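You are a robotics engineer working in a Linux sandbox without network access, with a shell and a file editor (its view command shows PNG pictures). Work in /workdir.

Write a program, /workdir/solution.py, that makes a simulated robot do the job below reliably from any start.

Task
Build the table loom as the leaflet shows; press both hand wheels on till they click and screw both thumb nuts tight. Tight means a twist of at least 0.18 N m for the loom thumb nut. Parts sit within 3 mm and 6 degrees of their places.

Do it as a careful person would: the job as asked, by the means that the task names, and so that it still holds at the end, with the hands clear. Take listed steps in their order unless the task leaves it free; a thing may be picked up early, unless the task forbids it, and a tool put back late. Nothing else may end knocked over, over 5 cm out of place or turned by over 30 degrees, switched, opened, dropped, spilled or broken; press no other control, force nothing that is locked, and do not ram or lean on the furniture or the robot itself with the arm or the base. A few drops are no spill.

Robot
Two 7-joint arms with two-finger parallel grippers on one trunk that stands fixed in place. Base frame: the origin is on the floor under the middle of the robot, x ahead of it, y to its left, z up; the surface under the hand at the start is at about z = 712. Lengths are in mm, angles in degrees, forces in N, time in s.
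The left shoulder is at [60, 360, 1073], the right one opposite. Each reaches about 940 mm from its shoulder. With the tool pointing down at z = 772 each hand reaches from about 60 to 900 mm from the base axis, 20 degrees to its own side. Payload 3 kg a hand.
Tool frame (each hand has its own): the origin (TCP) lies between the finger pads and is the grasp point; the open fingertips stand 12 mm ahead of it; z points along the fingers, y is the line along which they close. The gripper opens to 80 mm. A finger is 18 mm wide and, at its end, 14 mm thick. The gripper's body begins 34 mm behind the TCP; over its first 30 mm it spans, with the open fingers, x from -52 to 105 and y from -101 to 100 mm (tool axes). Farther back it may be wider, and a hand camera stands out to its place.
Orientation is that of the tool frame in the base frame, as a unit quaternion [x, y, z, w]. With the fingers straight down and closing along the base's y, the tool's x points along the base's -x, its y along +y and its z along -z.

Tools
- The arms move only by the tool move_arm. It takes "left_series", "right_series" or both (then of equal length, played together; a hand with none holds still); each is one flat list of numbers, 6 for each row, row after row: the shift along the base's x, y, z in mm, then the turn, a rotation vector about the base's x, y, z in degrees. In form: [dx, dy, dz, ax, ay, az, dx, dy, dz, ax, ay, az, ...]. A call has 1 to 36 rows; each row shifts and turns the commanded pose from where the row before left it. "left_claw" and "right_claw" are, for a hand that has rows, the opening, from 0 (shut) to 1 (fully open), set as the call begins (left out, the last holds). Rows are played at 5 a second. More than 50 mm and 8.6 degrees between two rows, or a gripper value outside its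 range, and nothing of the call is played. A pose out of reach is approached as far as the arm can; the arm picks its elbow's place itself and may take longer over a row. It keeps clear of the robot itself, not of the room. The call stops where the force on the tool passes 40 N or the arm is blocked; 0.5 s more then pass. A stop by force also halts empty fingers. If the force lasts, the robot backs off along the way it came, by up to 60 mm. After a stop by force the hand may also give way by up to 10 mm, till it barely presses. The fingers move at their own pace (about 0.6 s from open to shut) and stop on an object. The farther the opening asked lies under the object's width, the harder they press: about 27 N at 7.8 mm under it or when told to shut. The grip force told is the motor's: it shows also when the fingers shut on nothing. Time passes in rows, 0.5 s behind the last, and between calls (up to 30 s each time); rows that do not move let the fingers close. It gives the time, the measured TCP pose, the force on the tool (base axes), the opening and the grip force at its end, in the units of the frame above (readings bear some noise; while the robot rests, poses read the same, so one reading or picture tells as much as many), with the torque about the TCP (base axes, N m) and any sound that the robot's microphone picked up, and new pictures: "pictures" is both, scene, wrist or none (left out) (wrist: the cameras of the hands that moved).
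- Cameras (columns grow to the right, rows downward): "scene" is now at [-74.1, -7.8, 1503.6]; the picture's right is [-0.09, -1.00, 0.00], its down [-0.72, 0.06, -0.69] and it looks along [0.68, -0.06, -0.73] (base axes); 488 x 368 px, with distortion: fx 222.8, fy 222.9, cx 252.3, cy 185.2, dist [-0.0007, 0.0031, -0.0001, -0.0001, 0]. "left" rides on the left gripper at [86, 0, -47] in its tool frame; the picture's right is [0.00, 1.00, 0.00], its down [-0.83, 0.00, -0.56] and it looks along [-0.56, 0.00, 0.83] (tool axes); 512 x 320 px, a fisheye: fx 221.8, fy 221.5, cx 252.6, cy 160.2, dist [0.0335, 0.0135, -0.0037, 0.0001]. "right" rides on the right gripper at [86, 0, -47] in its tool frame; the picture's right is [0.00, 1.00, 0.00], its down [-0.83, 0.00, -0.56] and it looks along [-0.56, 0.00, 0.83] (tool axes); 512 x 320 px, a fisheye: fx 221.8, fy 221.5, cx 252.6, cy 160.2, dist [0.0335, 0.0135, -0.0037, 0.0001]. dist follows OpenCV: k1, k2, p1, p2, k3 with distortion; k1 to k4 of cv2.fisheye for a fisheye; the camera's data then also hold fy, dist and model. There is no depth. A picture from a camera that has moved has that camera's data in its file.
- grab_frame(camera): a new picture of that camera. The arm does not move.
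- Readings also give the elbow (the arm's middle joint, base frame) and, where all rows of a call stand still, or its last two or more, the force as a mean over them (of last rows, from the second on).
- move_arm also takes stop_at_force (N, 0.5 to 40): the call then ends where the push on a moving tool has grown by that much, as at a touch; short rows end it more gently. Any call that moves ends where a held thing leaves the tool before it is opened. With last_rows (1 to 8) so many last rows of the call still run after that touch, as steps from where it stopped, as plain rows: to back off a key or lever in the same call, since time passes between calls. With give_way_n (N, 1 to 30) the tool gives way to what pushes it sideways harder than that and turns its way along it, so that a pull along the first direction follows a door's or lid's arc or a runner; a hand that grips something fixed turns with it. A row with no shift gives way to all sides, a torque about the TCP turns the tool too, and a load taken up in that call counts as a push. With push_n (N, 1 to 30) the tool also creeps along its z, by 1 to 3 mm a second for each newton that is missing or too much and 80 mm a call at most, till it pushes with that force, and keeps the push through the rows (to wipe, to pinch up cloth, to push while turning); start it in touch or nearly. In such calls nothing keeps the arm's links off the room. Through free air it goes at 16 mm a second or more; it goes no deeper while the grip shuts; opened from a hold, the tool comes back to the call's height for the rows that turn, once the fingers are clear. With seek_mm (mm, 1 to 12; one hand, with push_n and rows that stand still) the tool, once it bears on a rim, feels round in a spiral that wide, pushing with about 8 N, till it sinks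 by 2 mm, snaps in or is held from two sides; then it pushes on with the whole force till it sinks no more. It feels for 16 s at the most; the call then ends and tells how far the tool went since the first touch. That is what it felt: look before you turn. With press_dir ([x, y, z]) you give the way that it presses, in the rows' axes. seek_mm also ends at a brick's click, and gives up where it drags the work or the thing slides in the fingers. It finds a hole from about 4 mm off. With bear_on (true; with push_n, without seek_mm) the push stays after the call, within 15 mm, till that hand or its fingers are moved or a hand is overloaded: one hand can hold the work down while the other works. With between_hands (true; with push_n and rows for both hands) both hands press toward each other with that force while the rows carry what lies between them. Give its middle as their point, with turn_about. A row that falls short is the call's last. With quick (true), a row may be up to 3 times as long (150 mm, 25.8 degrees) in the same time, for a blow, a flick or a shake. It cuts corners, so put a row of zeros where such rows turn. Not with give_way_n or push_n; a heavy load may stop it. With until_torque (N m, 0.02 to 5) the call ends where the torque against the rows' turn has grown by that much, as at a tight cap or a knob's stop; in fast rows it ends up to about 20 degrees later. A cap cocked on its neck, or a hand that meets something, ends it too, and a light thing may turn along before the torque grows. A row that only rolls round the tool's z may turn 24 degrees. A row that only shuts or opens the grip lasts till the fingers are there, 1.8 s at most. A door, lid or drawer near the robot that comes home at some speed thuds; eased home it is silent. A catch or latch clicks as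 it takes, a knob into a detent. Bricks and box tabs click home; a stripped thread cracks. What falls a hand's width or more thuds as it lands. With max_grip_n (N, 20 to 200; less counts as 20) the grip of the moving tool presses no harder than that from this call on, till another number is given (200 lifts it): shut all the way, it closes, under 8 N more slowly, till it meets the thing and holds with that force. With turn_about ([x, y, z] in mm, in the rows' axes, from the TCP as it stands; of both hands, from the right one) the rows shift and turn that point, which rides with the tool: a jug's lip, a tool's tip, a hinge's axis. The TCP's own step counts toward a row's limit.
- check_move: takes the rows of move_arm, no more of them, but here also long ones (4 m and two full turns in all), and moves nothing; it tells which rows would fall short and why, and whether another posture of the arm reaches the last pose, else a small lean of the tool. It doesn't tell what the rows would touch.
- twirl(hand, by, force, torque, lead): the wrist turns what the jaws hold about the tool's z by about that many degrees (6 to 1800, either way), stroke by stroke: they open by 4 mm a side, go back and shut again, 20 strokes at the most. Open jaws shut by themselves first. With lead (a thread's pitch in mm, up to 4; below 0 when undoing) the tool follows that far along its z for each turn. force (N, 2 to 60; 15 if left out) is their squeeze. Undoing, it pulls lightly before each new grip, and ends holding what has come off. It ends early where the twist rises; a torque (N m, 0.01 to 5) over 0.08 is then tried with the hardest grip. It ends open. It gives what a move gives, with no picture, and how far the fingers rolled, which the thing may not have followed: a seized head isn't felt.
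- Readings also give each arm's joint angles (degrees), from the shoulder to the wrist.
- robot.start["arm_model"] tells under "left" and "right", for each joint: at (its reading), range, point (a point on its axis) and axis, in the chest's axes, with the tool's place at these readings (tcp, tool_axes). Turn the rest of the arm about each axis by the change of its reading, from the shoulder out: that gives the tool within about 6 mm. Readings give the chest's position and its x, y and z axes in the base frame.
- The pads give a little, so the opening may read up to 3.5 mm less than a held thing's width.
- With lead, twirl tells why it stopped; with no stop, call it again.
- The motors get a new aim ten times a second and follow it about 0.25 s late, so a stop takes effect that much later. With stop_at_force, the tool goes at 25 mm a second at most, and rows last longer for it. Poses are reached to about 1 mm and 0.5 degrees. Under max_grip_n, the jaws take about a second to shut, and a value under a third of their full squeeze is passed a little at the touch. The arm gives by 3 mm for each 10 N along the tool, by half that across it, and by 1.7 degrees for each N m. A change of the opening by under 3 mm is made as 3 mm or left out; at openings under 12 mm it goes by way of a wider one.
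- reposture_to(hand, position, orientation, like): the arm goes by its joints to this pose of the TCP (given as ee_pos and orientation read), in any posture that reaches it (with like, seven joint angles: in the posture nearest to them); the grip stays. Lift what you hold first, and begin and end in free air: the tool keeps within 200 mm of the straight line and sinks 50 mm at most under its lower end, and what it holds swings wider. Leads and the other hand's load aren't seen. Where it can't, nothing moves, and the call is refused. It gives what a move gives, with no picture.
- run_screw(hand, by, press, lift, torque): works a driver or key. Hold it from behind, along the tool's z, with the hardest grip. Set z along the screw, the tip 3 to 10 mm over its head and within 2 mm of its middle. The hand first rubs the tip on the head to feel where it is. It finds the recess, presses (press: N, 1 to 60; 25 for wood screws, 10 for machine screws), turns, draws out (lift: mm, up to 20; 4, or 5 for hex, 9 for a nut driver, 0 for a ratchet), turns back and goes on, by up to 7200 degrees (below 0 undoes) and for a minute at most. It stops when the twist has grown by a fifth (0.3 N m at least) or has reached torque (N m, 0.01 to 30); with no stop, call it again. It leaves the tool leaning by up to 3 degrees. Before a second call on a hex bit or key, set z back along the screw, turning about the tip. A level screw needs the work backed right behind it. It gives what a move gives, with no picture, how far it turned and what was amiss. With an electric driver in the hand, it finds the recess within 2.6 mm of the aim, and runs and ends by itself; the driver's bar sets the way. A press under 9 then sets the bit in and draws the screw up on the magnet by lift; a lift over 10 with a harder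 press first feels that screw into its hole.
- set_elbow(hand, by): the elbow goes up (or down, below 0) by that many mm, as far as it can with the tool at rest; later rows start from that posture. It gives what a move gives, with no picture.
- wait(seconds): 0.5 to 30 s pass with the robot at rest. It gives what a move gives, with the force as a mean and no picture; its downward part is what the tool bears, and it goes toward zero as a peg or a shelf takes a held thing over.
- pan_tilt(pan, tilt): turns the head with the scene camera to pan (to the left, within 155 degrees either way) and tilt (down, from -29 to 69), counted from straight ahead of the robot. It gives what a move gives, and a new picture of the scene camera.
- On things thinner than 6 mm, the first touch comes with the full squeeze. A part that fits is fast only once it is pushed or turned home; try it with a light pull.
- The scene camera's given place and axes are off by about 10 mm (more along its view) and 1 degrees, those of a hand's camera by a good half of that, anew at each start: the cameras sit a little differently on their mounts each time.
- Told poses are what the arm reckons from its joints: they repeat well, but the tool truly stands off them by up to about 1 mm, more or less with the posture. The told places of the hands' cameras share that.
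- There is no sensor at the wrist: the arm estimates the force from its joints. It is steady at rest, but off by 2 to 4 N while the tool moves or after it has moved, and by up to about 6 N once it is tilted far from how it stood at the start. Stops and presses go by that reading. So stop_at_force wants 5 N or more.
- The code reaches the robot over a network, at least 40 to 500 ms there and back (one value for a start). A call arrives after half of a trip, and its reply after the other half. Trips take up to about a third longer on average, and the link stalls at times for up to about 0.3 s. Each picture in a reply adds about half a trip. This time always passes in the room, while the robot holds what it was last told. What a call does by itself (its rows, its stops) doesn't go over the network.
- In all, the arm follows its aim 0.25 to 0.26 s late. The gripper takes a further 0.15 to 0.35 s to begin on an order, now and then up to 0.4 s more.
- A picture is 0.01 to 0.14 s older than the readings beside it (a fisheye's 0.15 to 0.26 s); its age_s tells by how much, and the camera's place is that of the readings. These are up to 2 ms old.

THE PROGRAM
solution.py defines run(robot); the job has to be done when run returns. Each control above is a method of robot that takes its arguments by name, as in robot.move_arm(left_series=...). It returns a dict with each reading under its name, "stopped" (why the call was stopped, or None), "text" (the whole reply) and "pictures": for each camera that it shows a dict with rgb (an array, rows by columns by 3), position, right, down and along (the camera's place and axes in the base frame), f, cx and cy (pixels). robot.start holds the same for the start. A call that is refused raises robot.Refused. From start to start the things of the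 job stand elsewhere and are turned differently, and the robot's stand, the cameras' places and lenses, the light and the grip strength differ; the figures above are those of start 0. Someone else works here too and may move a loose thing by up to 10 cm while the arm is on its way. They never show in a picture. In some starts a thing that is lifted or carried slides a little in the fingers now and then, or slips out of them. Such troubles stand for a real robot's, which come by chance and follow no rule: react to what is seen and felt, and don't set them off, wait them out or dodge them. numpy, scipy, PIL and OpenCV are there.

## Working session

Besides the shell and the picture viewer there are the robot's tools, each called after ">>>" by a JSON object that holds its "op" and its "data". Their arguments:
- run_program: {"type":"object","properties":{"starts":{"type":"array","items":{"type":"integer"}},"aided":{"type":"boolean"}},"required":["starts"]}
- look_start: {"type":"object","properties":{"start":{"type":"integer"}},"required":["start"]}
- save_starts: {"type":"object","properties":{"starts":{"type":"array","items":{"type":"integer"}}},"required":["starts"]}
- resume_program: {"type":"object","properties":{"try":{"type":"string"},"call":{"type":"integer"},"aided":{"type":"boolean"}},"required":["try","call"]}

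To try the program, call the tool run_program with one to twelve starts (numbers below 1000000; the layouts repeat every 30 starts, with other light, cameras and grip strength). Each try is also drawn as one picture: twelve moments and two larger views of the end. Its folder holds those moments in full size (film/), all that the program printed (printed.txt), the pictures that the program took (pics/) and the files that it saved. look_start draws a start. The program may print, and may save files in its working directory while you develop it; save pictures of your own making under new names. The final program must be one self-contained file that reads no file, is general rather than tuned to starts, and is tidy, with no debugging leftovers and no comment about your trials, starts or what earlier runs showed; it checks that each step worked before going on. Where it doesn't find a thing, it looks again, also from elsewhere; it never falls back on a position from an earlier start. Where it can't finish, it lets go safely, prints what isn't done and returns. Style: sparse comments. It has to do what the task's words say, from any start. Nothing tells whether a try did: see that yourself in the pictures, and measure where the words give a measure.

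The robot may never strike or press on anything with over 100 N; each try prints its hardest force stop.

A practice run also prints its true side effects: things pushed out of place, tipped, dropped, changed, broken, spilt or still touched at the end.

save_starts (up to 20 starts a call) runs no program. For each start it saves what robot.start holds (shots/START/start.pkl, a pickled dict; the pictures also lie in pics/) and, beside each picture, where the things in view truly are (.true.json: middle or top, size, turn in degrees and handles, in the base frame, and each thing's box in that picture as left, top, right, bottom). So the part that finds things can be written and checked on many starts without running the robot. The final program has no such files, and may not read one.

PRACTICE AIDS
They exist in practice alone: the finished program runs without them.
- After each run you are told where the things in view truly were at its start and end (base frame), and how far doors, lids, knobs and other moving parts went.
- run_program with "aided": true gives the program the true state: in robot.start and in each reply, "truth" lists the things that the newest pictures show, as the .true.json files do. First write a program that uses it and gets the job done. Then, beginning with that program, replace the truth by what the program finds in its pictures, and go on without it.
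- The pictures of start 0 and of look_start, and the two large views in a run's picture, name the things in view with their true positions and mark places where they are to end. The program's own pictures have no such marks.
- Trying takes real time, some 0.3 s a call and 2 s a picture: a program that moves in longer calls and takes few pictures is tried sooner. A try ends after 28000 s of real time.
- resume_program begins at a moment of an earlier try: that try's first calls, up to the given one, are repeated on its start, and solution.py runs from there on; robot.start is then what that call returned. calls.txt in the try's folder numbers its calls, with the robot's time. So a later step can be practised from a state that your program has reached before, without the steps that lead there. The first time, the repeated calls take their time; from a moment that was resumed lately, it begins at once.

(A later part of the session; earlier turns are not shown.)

```bash
cd /workdir && cat src/a_geom.py src/b_parts.py src/c_arm.py
```

```text
"""Builds the table loom. Lengths are in mm, angles in degrees, poses are 4 x 4 matrices."""
import itertools
import re

import cv2
import numpy as np
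from scipy.ndimage import gaussian_filter, gaussian_filter1d
from scipy.optimize import least_squares
from scipy.spatial import ConvexHull
from scipy.spatial.transform import Rotation

X, Y, Z = np.eye(3)


# ---------------------------------------------------------------- geometry

def shift(*v):
    T = np.eye(4)
    T[:3, 3] = v[0] if len(v) == 1 else v
    return T


def turn(axis, deg=1.0):
    T = np.eye(4)
    T[:3, :3] = Rotation.from_rotvec(np.radians(deg) * np.asarray(axis, float)).as_matrix()
    return T


def inv(T):
    out = np.eye(4)
    out[:3, :3] = T[:3, :3].T
    out[:3, 3] = -T[:3, :3].T @ T[:3, 3]
    return out


def apply(T, points):
    return np.asarray(points, float) @ T[:3, :3].T + T[:3, 3]


def small(v):
    """The pose for a shift and a rotation vector."""
    return shift(v[:3]) @ turn(v[3:6])


def rotvec(R):
    return np.degrees(Rotation.from_matrix(R[:3, :3]).as_rotvec())


def step(A, B):
    """Shift and turn, in base axes, that lead from pose A to pose B."""
    return np.r_[B[:3, 3] - A[:3, 3], rotvec(B[:3, :3] @ A[:3, :3].T)]


def stepped(A, v):
    B = turn(v[3:6]) @ A
    B[:3, 3] = A[:3, 3] + v[:3]
    return B


def norm(v):
    return np.linalg.norm(v, axis=-1)


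def unit(v):
    return v / (norm(v)[..., None] + 1e-12)


def angle(a, b):
    return np.degrees(np.arccos(np.clip(unit(a) @ unit(b), -1, 1)))


def heading(v):
    return np.degrees(np.arctan2(v[..., 1], v[..., 0]))


def swing(a, b):
    """The shortest turn that takes direction a to direction b."""
    return turn(unit(np.cross(a, b)), angle(a, b))


DOWN = turn(Y, 180)


def tool(position, yaw=0.0, lean=0.0):
    """Fingers down, the camera facing `yaw`, then leant so that the fingers point that way."""
    return shift(position) @ turn(Z, yaw) @ turn(Y, -lean) @ DOWN


def span(r):
    return (-r, r) if np.isscalar(r) else r


def box(x, y, z):
    return np.array(list(itertools.product(span(x), span(y), span(z))), float)


def lathe(axis, *rings, at=(0, 0, 0), n=24):
    """A convex body of revolution from (height, radius) pairs."""
    a = (np.arange(n) + 0.5) * 2 * np.pi / n
    points = np.vstack([np.c_[np.full(n, h), r * np.cos(a), r * np.sin(a)] for h, r in rings])
    return np.roll(points, axis, 1) + at


def mirrored(pieces, axis):
    return pieces + [p * np.where(np.arange(3) == axis, -1, 1) for p in pieces]


class Boxes:
    """Oriented boxes, for clearance checks."""

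    def __init__(self, centre, axes, half):
        self.centre, self.axes, self.half = centre, axes, half

    @staticmethod
    def around(pieces):
        """One box for each piece, but four that make an octagon for a thick round one."""
        rows = []
        for p in pieces:
            centre, half = (p.max(0) + p.min(0)) / 2, (p.max(0) - p.min(0)) / 2
            if len(p) > 40 and half[1] > 10:
                axis = X if np.isclose(half[1], half[2]) else Z
                rows += [(centre, turn(axis, a)[:3, :3], half * (1, 0.42, 1)) for a in range(0, 180, 45)]
            else:
                rows.append((centre, np.eye(3), half))
        return Boxes(*map(np.array, zip(*rows)))

    @staticmethod
    def join(groups):
        return Boxes(*(np.concatenate([getattr(g, k) for g in groups]) for k in ("centre", "axes", "half")))

    def at(self, T):
        return Boxes(apply(T, self.centre), T[:3, :3] @ self.axes, self.half)

    def distances(self, points):
        inside = np.einsum("nbi,bij->nbj", points[:, None] - self.centre, self.axes)
        return norm(np.maximum(np.abs(inside) - self.half, 0)).min(1)

    def gaps(self, other, limit=30.0, rise=0.0):
        """For each box a lower bound of its distance to the other group while it rises, below 0 where they overlap."""
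        centre = self.centre + rise / 2 * Z
        reach_a = (np.abs(self.axes) @ self.half[..., None])[..., 0] + rise / 2 * Z
        reach_b = (np.abs(other.axes) @ other.half[..., None])[..., 0]
        i, j = np.nonzero(np.abs(centre[:, 2, None] - other.centre[:, 2]) - reach_a[:, 2, None] < reach_b[:, 2] + limit)
        for k in (1, 0):
            close = np.abs(centre[i, k] - other.centre[j, k]) - reach_a[i, k] - reach_b[j, k] < limit
            i, j = i[close], j[close]
        out = np.full(len(centre), limit)
        if len(i):
            A, B = self.axes[i].transpose(0, 2, 1), other.axes[j].transpose(0, 2, 1)
            mixed = np.hstack([np.cross(A[:, :, None], B[:, None]).reshape(-1, 9, 3), np.cross(A, Z), np.cross(B, Z)])
            ways = np.hstack([A, B, np.where(norm(mixed)[..., None] > 1e-3, unit(mixed), A[:, :1])])
            gap = (np.abs(ways @ (centre[i] - other.centre[j])[..., None]) - np.abs(ways[..., 2:]) * rise / 2
                   - np.abs(ways @ self.axes[i]) @ self.half[i][..., None]
                   - np.abs(ways @ other.axes[j]) @ other.half[j][..., None])
            np.minimum.at(out, i, gap[..., 0].max(1))
        return out


class Shape:
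    """A union of convex pieces, with points along its edges for fitting it to pictures."""

    def __init__(self, pieces, pitch=2.0, marks=()):
        self.pieces, self.pitch = pieces, pitch
        self.boxes = Boxes.around(pieces)
        self.corners = np.vstack(pieces)
        self.middle = (self.corners.min(0) + self.corners.max(0)) / 2
        self.radius = norm(self.corners - self.middle).max()
        self.skins = [np.unique((p + p[:, None]).reshape(-1, 3) / 2, axis=0) if len(p) < 16 else p for p in pieces]
        hulls = [ConvexHull(p) for p in pieces]
        self.planes = [np.unique(h.equations.round(5), axis=0) for h in hulls]
        rows = []
        for k, hull in enumerate(hulls):
            own = []
            for f, g in ((f, g) for f, around in enumerate(hull.neighbors) for g in around if g > f):
                n1, n2 = hull.equations[[f, g], :3]
                if n1 @ n2 < 0.9999:
                    a, b = hull.points[np.intersect1d(hull.simplices[f], hull.simplices[g])]
                    own += self.sample(a, b, n1, n2, pitch)
            p, _, n1, n2 = np.array(own).transpose(1, 0, 2)
            buried = self.contains(p + 0.2 * n1 - 0.1 * n2, k) | self.contains(p + 0.2 * n2 - 0.1 * n1, k)
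            rows += list(itertools.compress(own, ~buried))
        for outline, normal in marks:
            for a, b in zip(outline, np.roll(outline, 1, 0)):
                rows += self.sample(a, b, normal, normal, pitch)
        self.point, self.tangent, self.n1, self.n2 = np.array(rows).transpose(1, 0, 2)
        bend = (self.n1 * self.n2).sum(1)
        self.sharp = (bend < 0.75) | (bend > 0.9999)

    @staticmethod
    def sample(a, b, n1, n2, pitch):
        n = max(1, round(norm(b - a) / pitch))
        return [(a + (b - a) * (i + 0.5) / n, unit(b - a), n1, n2) for i in range(n)]

    def contains(self, points, but=None):
        inside = np.zeros(len(points), bool)
        for k, planes in enumerate(self.planes):
            if k != but:
                inside |= (points @ planes[:, :3].T + planes[:, 3]).max(1) < 0
        return inside

    def hides(self, eye, points, grow=-0.15):
        """Which of the points (in the shape's frame) it hides from the eye."""
        ray = points - eye
        t = np.clip(ray @ (self.middle - eye) / (ray * ray).sum(1), 0, 1)
        near = np.nonzero(norm(eye + ray * t[:, None] - self.middle) < self.radius + max(grow, 0) + 1)[0]
        hidden = np.zeros(len(points), bool)
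        for planes in self.planes if len(near) else ():
            rate = ray[near] @ planes[:, :3].T
            rate[np.abs(rate) < 1e-9] = 1e-9
            t = (grow - planes[:, :3] @ eye - planes[:, 3]) / rate
            enter = np.maximum(np.where(rate < 0, t, 0).max(1), 0)
            hidden[near] |= enter < np.minimum(np.where(rate > 0, t, 1).min(1), 1)
        return hidden


class Thing:
    def __init__(self, kind, pose, shape=None):
        self.kind, self.pose, self.shape = kind, pose, shape or SHAPES[kind]
        self.sure, self.handled, self.setbacks, self.origin = True, 0, 0, pose

    @property
    def middle(self):
        return apply(self.pose, self.shape.middle)

    @property
    def boxes(self):
        return self.shape.boxes.at(self.pose)

    def at(self, pose):
        return Thing(self.kind, pose, self.shape)

    def hides(self, eye, points, grow):
        back = inv(self.pose)
        return self.shape.hides(apply(back, eye), apply(back, points), grow)


# ---------------------------------------------------------------- the kit
# The kit's frame lies in the middle of the loom base's top, x along the beams, away from their stubs.

MAT_Z, TABLE_Z = -14.0, -20.0
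MAT_X, MAT_Y = (-205.0, 105.0), (-380.0, 380.0)


def tooth(x0, x1, z0, z1, lead0=2.0, lead1=2.0):
    outline = [(x0, z0), (x1, z0), (x0, z1 - 1.5 * lead0), (x0 + lead0, z1), (x1, z1 - 1.5 * lead1), (x1 - lead1, z1)]
    return np.array([(x, y, z) for x, z in outline for y in (-6, 6)], float)


def flat(outline, z):
    return np.array([(x, y, h) for x, y in outline for h in np.atleast_1d(z)], float)


def oblong(x, y, z):
    return box(x, y, (z,))[[0, 1, 3, 2]]


def boat(quarter):
    half = quarter + [(-x, y) for x, y in quarter[::-1] if x]
    return half + [(x, -y) for x, y in half[::-1] if y]


HEDDLE = Shape([box(66.2, 3, (0, 79)), box(52.4, 4.9, (0, 10.5)), box(52.4, 4.9, (68.7, 79))])
SHAPES = {
    "side": Shape([box(80, 6, (-10, 0)), box(122, 6, (0, 20)), tooth(-12.6, 12.6, 20, 102),
                   lathe(2, (102, 3), (121, 3), (123, 1.5), n=12)]
                  + mirrored([box((19.4, 34), 6, (20, 50)), tooth(19.4, 34, 50, 102, 2, 0), tooth(34, 55.6, 20, 50, 0, 2),
                              box((55.6, 68.4), 6, (20, 36)), tooth(68.4, 93.6, 20, 50),
                              box((93.6, 106.4), 6, (20, 24)), tooth(106.4, 122, 20, 50, 2, 0)], 0)),
    "beam": Shape([lathe(0, (-43.2, 12.8), (42.2, 12.8)), lathe(0, (-52, 12), (52, 12)),
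                   lathe(0, (-72.5, 6), (68, 6)), lathe(0, (-84.5, 2.5), (-82.5, 4.5), (-72, 4.5))]),
    "rod": Shape([lathe(0, (-52, 8), (52, 8)), lathe(0, (-66.3, 6), (66.3, 6))]),
    "blue heddle": HEDDLE,
    "yellow heddle": HEDDLE,
    "key": Shape([box(12.6, 6.6, (-0.6, 13)), box(5.9, 4.9, (-13, -0.6))] + mirrored([box(12.6, (6.6, 9), (-5.4, 13))], 1), 1.3),
    "wheel": Shape([lathe(0, (-7.6, 19.9), (7.6, 19.9), n=32)], 1.5, [(lathe(0, (7.8, 4.7), n=16), X)]),
    "bar": Shape([box(74, 26, 5)], marks=[(oblong(39, 12, 5), Z)]
                 + [(lathe(2, (5, 3.7), at=(x, 0, 0), n=16), Z) for x in (-60, 60)]),
    "nut": Shape([lathe(2, (-2.5, 12.4), (6.5, 12.4), n=48), lathe(2, (-6.5, 6.5), (-2.5, 6.5))], 1.5,
                 [(lathe(2, (6.5 * s, 3.2), n=16), s * Z) for s in (-1, 1)]),
    "shuttle": Shape([flat(boat([(37.5, 0), (30.6, 6.6), (18, 10.4)]), (-8.2, 7.5))], 1.5,
                     [(flat(boat([(17, 2.2), (0, 4.8)]), 8.2), Z)]),
}
SHAPES["shuttle"].boxes = Boxes.around([box(x, y, 8) for x, y in ((21, 10.4), (30, 7.5), (36, 3))])


def posts(places, x, y, height):
    return [box(x, y, (MAT_Z + 0.6, MAT_Z + height)) + (a, b, 0) for a, b in places]


def nest_posts(xs, ys, apart, x, y, height):
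    return posts([(a, b + s * apart) for a in xs for b in ys for s in (-1, 1)], x, y, height)


BASE = Shape([box(75, 125, (MAT_Z + 0.6, 0))], 3.0, [(oblong((x - 6.4, x + 6.4), 80.4, 0), Z) for x in (-60, 60)])
MAT = Shape([box(MAT_X, MAT_Y, (TABLE_Z, MAT_Z))], 6.0)
TABLE = Shape([box((-228, 600), 1000, (TABLE_Z - 40, TABLE_Z))], 500)
HOLDERS = [Shape(pieces, 2.5) for pieces in (
    nest_posts((-165, -105), (165, 225), 11.4, 5, 4.6, 13),
    nest_posts((-105, 5), (285, 345), 10.1, 12, 3.5, 9),
    nest_posts((-10, 60), (170, 225), 9.1, 8, 3.5, 12),
    nest_posts((-40, 80), (-175, -235), 10.1, 4, 3.5, 20),
    nest_posts((-40, 80), (-295, -345), 10.1, 4, 3.5, 14),
    posts([(x, y) for x in (-148, -122) for y in (-175, -235)], 3.4, 12, 8)
    + nest_posts((-135,), (-175, -235), 17.4, 9, 2.8, 5),
    posts([(-172, -10), (-172, 70)], 18, 3, 8),
    mirrored(mirrored(posts([(80, 121.7)], 3.5, 11.7, 5) + posts([(68.2, 130)], 8.3, 3.5, 5), 0), 1),
)]

FINGER = Shape([box(9, (0, 14), (-6, 12)),
                np.vstack([box(9, (4, 14), (-6,)), box(10.5, (15, 26), (-24,))]), box(10.5, (0, 26), (-40, -24))], 9)

NESTS = ([("side", shift(-50, y, -4)) for y in (345, 285)]
         + [("beam", shift(20, y, -1)) for y in (-175, -235)]
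         + [("wheel", shift(-135, y, 6)) for y in (-174.5, -234.5)]
         + [("rod", shift(20, y, -6)) for y in (-295, -345)]
         + [("yellow heddle", shift(25, 170, MAT_Z)), ("blue heddle", shift(25, 225, MAT_Z)),
            ("bar", shift(-172, 30, -1) @ turn(Z, 90))])

# ---------------------------------------------------------------- arms

class Trouble(Exception):
    """A step did not work out."""


def attempt(action, *arguments):
    try:
        action(*arguments)
    except Trouble as trouble:
        print(f"Setback: {trouble}.")
        return False
    return True


class Chain:
    """Kinematics of one arm, for judging which poses it reaches with ease."""

    def __init__(self, model, chest):
        self.at = np.array(model["at"])
        self.low, self.high = np.array(model["range"]).T
        self.point = apply(chest, model["point"])
        self.axis = unit(np.array(model["axis"]) @ chest[:3, :3].T)
        tip = shift(model["tcp"])
        tip[:3, :3] = Rotation.from_matrix(np.array(model["tool_axes"]).T).as_matrix()
        self.tip = chest @ tip
        self.sense = np.sign(self.axis[0, 2])

    def forward(self, q):
        R, p = np.tile(np.eye(3), (len(q), 1, 1)), np.zeros((len(q), 3))
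        points, axes = [], []
        for point, axis, a in zip(self.point, self.axis, np.radians(q - self.at).T):
            points.append(R @ point + p)
            axes.append(R @ axis)
            K = np.cross(np.eye(3), axis)
            R = R @ (np.eye(3) + np.sin(a)[:, None, None] * K + (1 - np.cos(a))[:, None, None] * (K @ K))
            p = points[-1] - R @ point
        tcp = R @ self.tip[:3, 3] + p
        points, axes = np.stack(points, 1), np.stack(axes, 1)
        return R @ self.tip[:3, :3], tcp, points, axes

    def split(self, T):
        """Tool poses as their lean from the vertical, their yaw within the wrist's travel, and the wrist's roll."""
        z = T[..., :3, 2]
        lean = unit(np.cross(-Z, z)) * np.arccos(np.clip(-z[..., 2:], -1, 1))
        bearing = heading(T[..., :3, 3] - self.point[0])
        roll = self.sense * (bearing - heading(Rotation.from_rotvec(-lean).apply(-T[..., :3, 0])))
        middle = (self.low[6] + self.high[6]) / 2
        roll = (roll - middle + 180) % 360 - 180 + middle
        return np.degrees(lean), bearing - self.sense * roll, roll

    def eased(self, T):
        """The pose with no more lean than its distance calls for."""
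        out = (T[:3, 3] - self.point[0]) * (1, 1, 0)
        lean = turn(unit(np.cross(-Z, out)), np.clip((norm(out) - 760) / 4, 0, 40))
        return shift(T[:3, 3]) @ lean @ turn(Z, self.split(T)[1]) @ DOWN

    def solve(self, poses):
        """Joint angles for each pose, and how many degrees they keep from any limit (below 0: out of reach)."""
        poses = np.array(poses)
        q = np.tile([0.0, 30, 0, 105, 0, 45, 0], (len(poses), 1))
        q[:, 0], q[:, 6] = self.sense * heading(poses[:, :3, 3] - self.point[0]), self.split(poses)[2]
        rest = q.copy()
        for k in range(24):
            R, p, points, axes = self.forward(q)
            J = np.concatenate([np.cross(axes, p[:, None] - points) / 300, axes], 2).transpose(0, 2, 1)
            miss = np.c_[(poses[:, :3, 3] - p) / 300,
                         Rotation.from_matrix(poses[:, :3, :3] @ R.transpose(0, 2, 1)).as_rotvec()]
            ease = 0.5 * (np.clip(q, self.low + 18, self.high - 18) - q) + (rest - q) * [0, 0, .08, 0, .08, 0, 0]
            ease = np.radians(ease)[..., None] * (k < 17)
            Jt = J.transpose(0, 2, 1)
            dq = np.degrees(ease + Jt @ np.linalg.solve(J @ Jt + 0.002 * np.eye(6), miss[..., None] - J @ ease))[..., 0]
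            q = np.clip(q + dq / np.maximum(1, np.abs(dq).max(1, keepdims=True) / 20), self.low, self.high)
            q[:, 3] = np.maximum(q[:, 3], STRAIGHT_ELBOW)
        room = np.minimum(q - self.low, self.high - q)
        room[:, 3] = np.minimum(room[:, 3], (q[:, 3] - STRAIGHT_ELBOW) / 2)
        return q, np.where(norm(miss) < 0.005, room.min(1), -1.0)

    def balls(self, poses):
        """For each pose, balls (middle and radius) that cover the forearm and the hand."""
        _, _, points, axes = self.forward(self.solve(poses)[0])
        wrist, along, across = points[:, 4], axes[:, 4] * np.sign(self.point[0, 1]), axes[:, 5]
        balls = [(wrist + d * along, 60) for d in range(0, 351, 70)]
        balls += [(wrist + d * along + s * across, 50) for d in (0, 80, 160) for s in (-60, 60)]
        balls += [((poses @ (x, y, z, 1))[:, :3], r) for x, y, z, r in
                  [(0, 0, -130, 55), (0, 0, -190, 55), (0, 0, -250, 55), (0, -70, -70, 40), (0, 0, -70, 40),
                   (0, 70, -70, 40), (85, 0, -65, 25), (0, 0, -10, 25)]]
        return np.stack([np.c_[middle, np.full(len(poses), r)] for middle, r in balls], 1)


STRAIGHT_ELBOW = 27.0
TOUCH = 8.0


class Arm:
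    def __init__(self, link, name):
        self.link, self.name = link, name
        chest = shift(link.state["chest position"])
        chest[:3, :3] = np.array(link.state["chest axes"]).T
        self.chain = Chain(link.state["arm_model"][name], chest)
        self.aim = self.pose
        self.side = np.sign(self.chain.point[0, 1])
        self.home = tool(self.chain.point[0] + (510, 270 * self.side, -90))
        self.offset, self.cast = np.eye(4), np.zeros(3)
        self.load = self.hold = self.first_hold = self.gripped = None
        self.slid = self.cramped = False

    def reading(self, key):
        return np.array(self.link.state[f"{self.name}_{key}"], float)

    @property
    def pose(self):
        T = shift(self.reading("ee_pos"))
        T[:3, :3] = Rotation.from_quat(self.reading("orientation")).as_matrix()
        return T

    @property
    def width(self):
        return float(self.reading("width"))

    @property
    def force(self):
        return self.reading("wrist_force")

    @property
    def torque(self):
        return self.reading("ft_torque")[2]

    def play(self, poses, opening=None, **options):
        """Leads the aim through the poses; gives why it stopped, if it did."""
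        if opening is not None:
            options[f"{self.name}_claw"] = float(np.clip(opening / 80, 0, 1))
        for k in range(0, len(poses), 36):
            leg = poses[k:k + 36]
            rows = [step(a, b) for a, b in zip([self.aim] + leg, leg)]
            options[f"{self.name}_series"] = [round(float(v), 4) for v in np.ravel(rows)]
            reply = self.link.call("move_arm", **options)
            self.aim = leg[-1]
            if reply["stopped"] or "out of reach" in reply["text"]:
                self.aim = self.pose
                return reply["stopped"]
        return None

    def line(self, A, B, pace=45.0):
        (lean_a, yaw_a, _), (lean_b, yaw_b, _) = self.chain.split(A), self.chain.split(B)
        sweep = norm(lean_b - lean_a) + abs(yaw_b - yaw_a)
        n = max(1, int(np.ceil(max(norm(B[:3, 3] - A[:3, 3]) / pace, sweep / 8.4))))
        return [shift(A[:3, 3] + t * (B - A)[:3, 3]) @ turn(lean_a + t * (lean_b - lean_a))
                @ turn(Z, yaw_a + t * (yaw_b - yaw_a)) @ DOWN for t in np.arange(1, n + 1) / n]

    def go(self, *goals, pace=45.0, rest=0, **options):
        poses = [T for A, B in zip((self.aim,) + goals, goals) for T in self.line(A, B, pace)]
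        return self.play(poses + poses[-1:] * rest, **options)

    def feel(self, goal, pace=4.0, force=TOUCH):
        """Goes straight to the goal, but stops at a touch; gives whether it did."""
        start, way = self.aim, step(self.aim, goal)
        stopped = self.go(goal, pace=pace, stop_at_force=force)
        if stopped and "on the row's line" in self.link.state["text"]:
            self.aim = stepped(start, way * (step(start, self.pose)[:3] @ way[:3]) / (way[:3] @ way[:3] + 1e-9))
        return bool(stopped)

    def misses(self, goal):
        miss = step(self.pose, goal)
        return norm(miss[:3]) > 5 or norm(miss[3:]) > 3

    def snap(self):
        picture = self.link.call("grab_frame", camera=self.name)["pictures"][self.name]
        return View(picture, self.offset, self.cast, fingers(self.pose, self.width))

    def grip(self, opening, **options):
        self.play([self.aim], opening, **options)
        return self.width


class Link:
    """The robot, with its newest readings."""

    def __init__(self, robot):
        self.robot = robot
        self.state, self.clicks = dict(robot.start), 0

    def call(self, control, **arguments):
        try:
            reply = getattr(self.robot, control)(**arguments)
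        except self.robot.Refused as refusal:
            raise Trouble(f"the robot refused {control}: {refusal}")
        self.state.update(reply)
        self.clicks += bool(re.search("heard:.*(snap|click)", reply.get("text", "")))
        return reply
```

```bash
cd /workdir && cat src/h_look.py
```

```text
# ---------------------------------------------------------------- getting about and looking

TABLE_HEIGHT = 712.0
# What the left hand looks at for an overview, and from where: x, y, yaw, tilt, distance. The right one mirrors it.
OVERVIEW = [(-60, 340, 0, 12, 250), (-60, 230, -75, 52, 265), (-70, 270, 60, 45, 265), (50, 190, 10, 25, 245),
            (-100, 90, 0, 10, 225), (70, 40, -20, 50, 270), (20, 20, -90, 28, 225), (-130, 110, -150, 30, 245)]
PLAIN, LIKELY, SEEN, GLIMPSED = 1.15, 0.8, 0.7, 0.38
ROOM = 14.0
STUD_HOLD = 120.0


def raised(T, z):
    return shift(0, 0, max(z - T[2, 3], 0)) @ T


class Observer:
    """Moves the hands through free air and keeps the scene true to what their cameras see."""

    def __init__(self, robot):
        self.link = Link(robot)
        self.arms = [Arm(self.link, name) for name in ("left", "right")]
        self.scene = Scene(np.eye(4), self.arms)
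        self.askew, self.looks = False, None

    def room(self, arm, poses, opening):
        obstacles = self.scene.obstacles()
        gaps = [clearance(HAND, poses, obstacles, width) for width in (opening, arm.width)]
        if arm.load:
            gaps.append(clearance(arm.load.shape.boxes, poses @ inv(arm.hold), obstacles))
        return np.min(gaps)

    def glide(self, arm, *goals, **options):
        goal = goals[-1]
        if norm(step(arm.aim, goal)) < 0.4 and options.get("opening") is None:
            return
        for way in (goals, [goal]):
            stopped = arm.go(*way, **options)
            self.check_load(arm)
            if not stopped and not arm.misses(goal):
                # Each move lands a little off, so the aim is only trimmed toward the reading.
                arm.aim = stepped(goal, 0.2 * step(goal, arm.pose))
                return
            arm.aim = arm.pose
            if stopped:
                break
        self.scene.failures.append((arm, goal))
        arm.cramped = True
        raise Trouble(f"the {arm.name} hand did not get through: {stopped or 'out of reach'}")

    def unwind(self, arm):
        """Takes an arm that has wound itself up back to its plain posture."""
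        here, home = arm.chain.solve([arm.pose, arm.home])[0]
        limit, arm.cramped = 35 if arm.cramped else np.inf if arm.load else 110, False
        if np.abs(arm.reading("joint angles") - here).max() > limit:
            above = raised(arm.aim, arm.home[2, 3])
            for goal in above, shift(step(above, arm.home)[:3] / 2) @ above:
                arm.go(goal, pace=25)
                self.check_load(arm)
            self.link.call("reposture_to", hand=arm.name, position=arm.home[:3, 3].tolist(), like=home.tolist(),
                           orientation=Rotation.from_matrix(arm.home[:3, :3]).as_quat().tolist())
            arm.aim = arm.pose
            self.check_load(arm)

    def check_load(self, arm):
        thing = arm.load
        if thing and (arm.width < 2.5 or "left the" in (self.link.state["stopped"] or "")):
            thing.pose, arm.load, self.askew = arm.pose @ inv(arm.hold), None, True
            self.lose(thing)
        if thing and arm.width < 0.6 * arm.gripped:
            if thing.kind == "side" and arm.width < 8:
                arm.hold = arm.first_hold = shift(0, 0, STUD_HOLD - arm.hold[2, 3]) @ arm.hold
            arm.gripped, arm.slid = arm.width, True
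            raise Trouble(f"the {thing.kind} has nearly slipped out")

    def lose(self, thing):
        self.scene.parts.remove(thing)
        self.scene.lost.append(thing)
        for seat in self.scene.seats:
            if seat.part is thing:
                seat.part, seat.done = None, False
        raise Trouble(f"lost the {thing.kind}")

    def crossing(self, arm, start, end):
        """Poses from start to end; the lean is taken off on the way if the wrist would come near to straight."""
        q, margin = arm.chain.solve(arm.line(start, end))
        plain = len(q) < 3 or margin.min() > 1.5 and q[:, 5].min() > 8
        return [start, end] if plain else [start, arm.chain.eased(start), arm.chain.eased(end), end]

    def make_way(self, arm):
        """Sends the other arm home; if its way is blocked, this one goes first."""
        for other in [a for a in self.arms if a is not arm and a.misses(a.home)]:
            if not attempt(self.travel, other, other.home, None, False):
                self.travel(arm, arm.home, alone=False)
                self.travel(other, other.home, alone=False)

    def travel(self, arm, goal, opening=None, alone=True):
        """Goes up as far as needed, across and down; with `alone`, the other arm gets out of the way first."""
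        if alone:
            self.make_way(arm)
        alone = not any(other.misses(other.home) for other in self.arms if other is not arm)
        if alone or arm.cramped:
            self.unwind(arm)
        for z in np.arange(min(arm.aim[2, 3], goal[2, 3]), self.scene.kit[2, 3] + 420, 15):
            way = [raised(arm.aim, z), raised(goal, z)]
            way = self.crossing(arm, *way) if alone else way
            poses = way[:1] + [T for A, B in zip(way, way[1:]) for T in arm.line(A, B, 12)]
            if self.room(arm, poses, arm.width if opening is None else opening) >= ROOM:
                break
        self.glide(arm, way[0], pace=25)
        try:
            self.glide(arm, *way[1:], opening=opening, rest=1)
        except Trouble:
            self.scene.failures += [(arm, goal)] * arm.cramped
            raise
        self.glide(arm, goal, pace=20, rest=1)

    def look(self, arm, near):
        """A picture, by which the kit's frame is also trimmed around a point."""
        view, scene = arm.snap(), self.scene
        loom = [scene.base] + [s.part for s in scene.seats if s.done and s.kind in ("side", "bar")]
        x, y, _ = np.abs(apply(inv(scene.kit), near))
        for fixed in [loom] * int(x < 100 and y < 130) + [loom + [scene.mat] + scene.holders]:
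            others = [t for t in scene.screens() if t not in fixed]
            others += [arm.load.at(arm.pose @ inv(arm.hold))] if arm.load else []
            fit = Fit([view], fixed, others, shift(near), (1.5, 1.5, 0.7, 0, 0, 0.3))
            if fit.support > 0.25 and fit.count > 150:
                scene.move_kit(fit.move)
                break
        return view

    def look_at(self, thing, taken, distances):
        for arm, pose in self.scene.viewpoints(thing, taken, distances)[:1]:
            self.travel(arm, pose, 80)
            return self.look(arm, thing.middle)
        raise Trouble(f"no view of the {thing.kind}")

    def overview(self, arm):
        views, obstacles = [], self.scene.obstacles()
        for x, y, yaw, tilt, distance in OVERVIEW:
            wish = self.scene.kit @ facing((x, arm.side * y, 0), arm.side * yaw, tilt, distance)
            back = unit((arm.chain.point[0] - wish[:3, 3]) * (1, 1, 0))
            poses = np.array([shift(d * back + h * Z) @ wish for h in range(0, 101, 20) for d in range(0, 200, 20)])
            for pose in poses[(arm.chain.solve(poses)[1] > 5) & (clearance(HAND, poses, obstacles, 80) > ROOM)][:1]:
                self.travel(arm, pose, 80)
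                views.append(arm.snap())
        return views

    def find_kit(self):
        views = [View(picture) for picture in self.link.state["pictures"].values()]
        for pan in (0, -40, 40, None):
            kit, score = find_mat(views, TABLE_HEIGHT)
            if score > 0.3:
                return kit
            if pan is not None:
                views.append(View(self.link.call("pan_tilt", pan=pan, tilt=45)["pictures"]["scene"]))
        raise Trouble("the mat with the loom's parts is not in sight")

    def survey(self):
        scene, views = self.scene, []
        scene.move_kit(self.find_kit() @ inv(scene.kit))
        for arm in self.arms:
            own = self.overview(arm)
            arm.cast = colour_cast(own)
            for view in own:
                view.cast = arm.cast
            things = [t.at(inv(scene.kit) @ t.pose) for t in [scene.mat, scene.base] + scene.standing()]
            arm.offset, kit, support = calibrate(own, things, scene.kit)
            scene.move_kit(kit @ inv(scene.kit))
            if support < 0.2:
                raise Trouble("the loom's parts can't be made out")
            views += own
        scene.room[0].pose = scene.kit
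        scene.room[1:] = bystanders(views, scene.kit, scene.standing())
        for thing in scene.parts:
            seen, mark = track(self.nearest(views, thing.middle, thing), thing, scene.screens(thing), (1.5, .7, .4, .5, .5, .7))
            thing.pose, thing.origin, thing.sure = seen.pose, seen.pose, mark > SEEN
        for kind in LOOSE:
            self.adopt(self.candidates(kind, views), SEEN)
        self.looks = Looks(views, scene)

    def nearest(self, views, point, but=None):
        clear = [v for v in views if v.sees(point[None, None], self.scene.screens(but))[1].all()]
        return sorted(clear or views, key=lambda v: norm(v.eye - point))[:3]

    def missing(self, kind):
        return sum(s.kind == kind for s in self.scene.seats) - sum(t.kind == kind for t in self.scene.parts)

    def candidates(self, kind, views, guesses=(), witnesses=1):
        """Marks and poses for further things of a kind that the views may show."""
        scene = self.scene
        sighted = self.looks.sightings(kind, views) if self.looks else []
        if kind not in RESTS:
            sighted += [t.at(t.pose @ turn(Z, 180)) for t in sighted if kind == "beam"]
            return [home_in(self.nearest(views, t.middle), t, scene.screens()) for t in [*guesses, *sighted]]
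        places = [(spot, self.nearest(views, spot)) for _, spot in spots(kind, views, scene.kit, scene.standing())]
        places = [place for place in places if len(place[1]) >= witnesses][:self.missing(kind) + 3]
        found = [identify(kind, *place, scene.kit, scene.screens())[0] for place in places]
        for t in sighted[:1] + [t for t in sighted if norm(t.middle - sighted[0].middle) > 15][:1]:
            if len(near := self.nearest(views, t.middle)) >= witnesses:
                found += tumbled(kind, t.middle, near, scene.kit, scene.screens())
        return found

    def adopt(self, found, least):
        """Adds the best of the finds to the scene, as far as things are missing; gives whether there was one."""
        parts, count = self.scene.parts, len(self.scene.parts)
        for mark, thing in sorted(found, key=lambda f: -f[0]):
            known = any(t.kind == thing.kind and norm(t.middle - thing.middle) < 15 for t in parts)
            if mark > least and self.missing(thing.kind) and not known:
                thing.pose, thing.sure = righted(thing), False
                parts.append(thing)
        return len(parts) > count

    def search(self, kind, last=None):
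        """Looks for missing things, first below where one was last, then all over the mat."""
        views, found, guesses = [], [], []
        if last:
            corners = apply(inv(self.scene.kit) @ last.pose, last.shape.corners)
            foot = np.r_[corners[:, :2].mean(0), corners[:, 2].min() - 4]
            fall = np.clip(foot, (MAT_X[0], MAT_Y[0], MAT_Z), (MAT_X[1] + 40, MAT_Y[1], MAT_Z)) - foot
            guesses = [last.at(shift(self.scene.kit[:3, :3] @ fall) @ last.pose), last.at(last.origin)]
            changes = [shift(x, 0, 0) for x in (-15, 15)] + [turn(X, a) for a in (-50, -25, 25, 50) if kind in TALL]
            guesses += [t.at(t.pose @ T) for t in guesses for T in changes]
        for k in range(4 if last else 0):
            views.append(self.look_at(guesses[0], views, (230, 280)))
            if k:
                found += self.candidates(kind, views[-3:], guesses, 2)
                if self.adopt(found, PLAIN):
                    return
        views = [view for arm in self.arms for view in self.overview(arm)]
        if not self.adopt(found + self.candidates(kind, views, guesses), LIKELY):
            raise Trouble(f"a {kind} can't be found")

    def inspect(self, thing):
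        """Looks from several sides until it is clear how the thing lies."""
        scene, views = self.scene, []
        for k in range(4):
            views.append(self.look_at(thing, views, thing.shape.radius + np.array([100, 130, 170])))
            mark, best = track(views, thing, scene.screens(thing), (1.5, 1.5, 1, 3, 3, 3))[::-1]
            found = [(mark - 0.1 - misfit(best, views, scene.kit), best)]
            if k and thing.kind in RESTS:
                found += identify(thing.kind, thing.middle, views, scene.kit, scene.screens(thing))
                if max(m for m, _ in found) < PLAIN:
                    found += tumbled(thing.kind, thing.middle, views, scene.kit, scene.screens(thing))
            mark, best = max(found, key=lambda f: f[0])
            rival = max([m for m, t in found if not alike(t, best)], default=0)
            if k and mark > SEEN:
                thing.pose = righted(best)
                if mark > rival + 0.12 or k == 3:
                    thing.sure = True
                    return
            elif k:
                break
        self.lose(thing)
```

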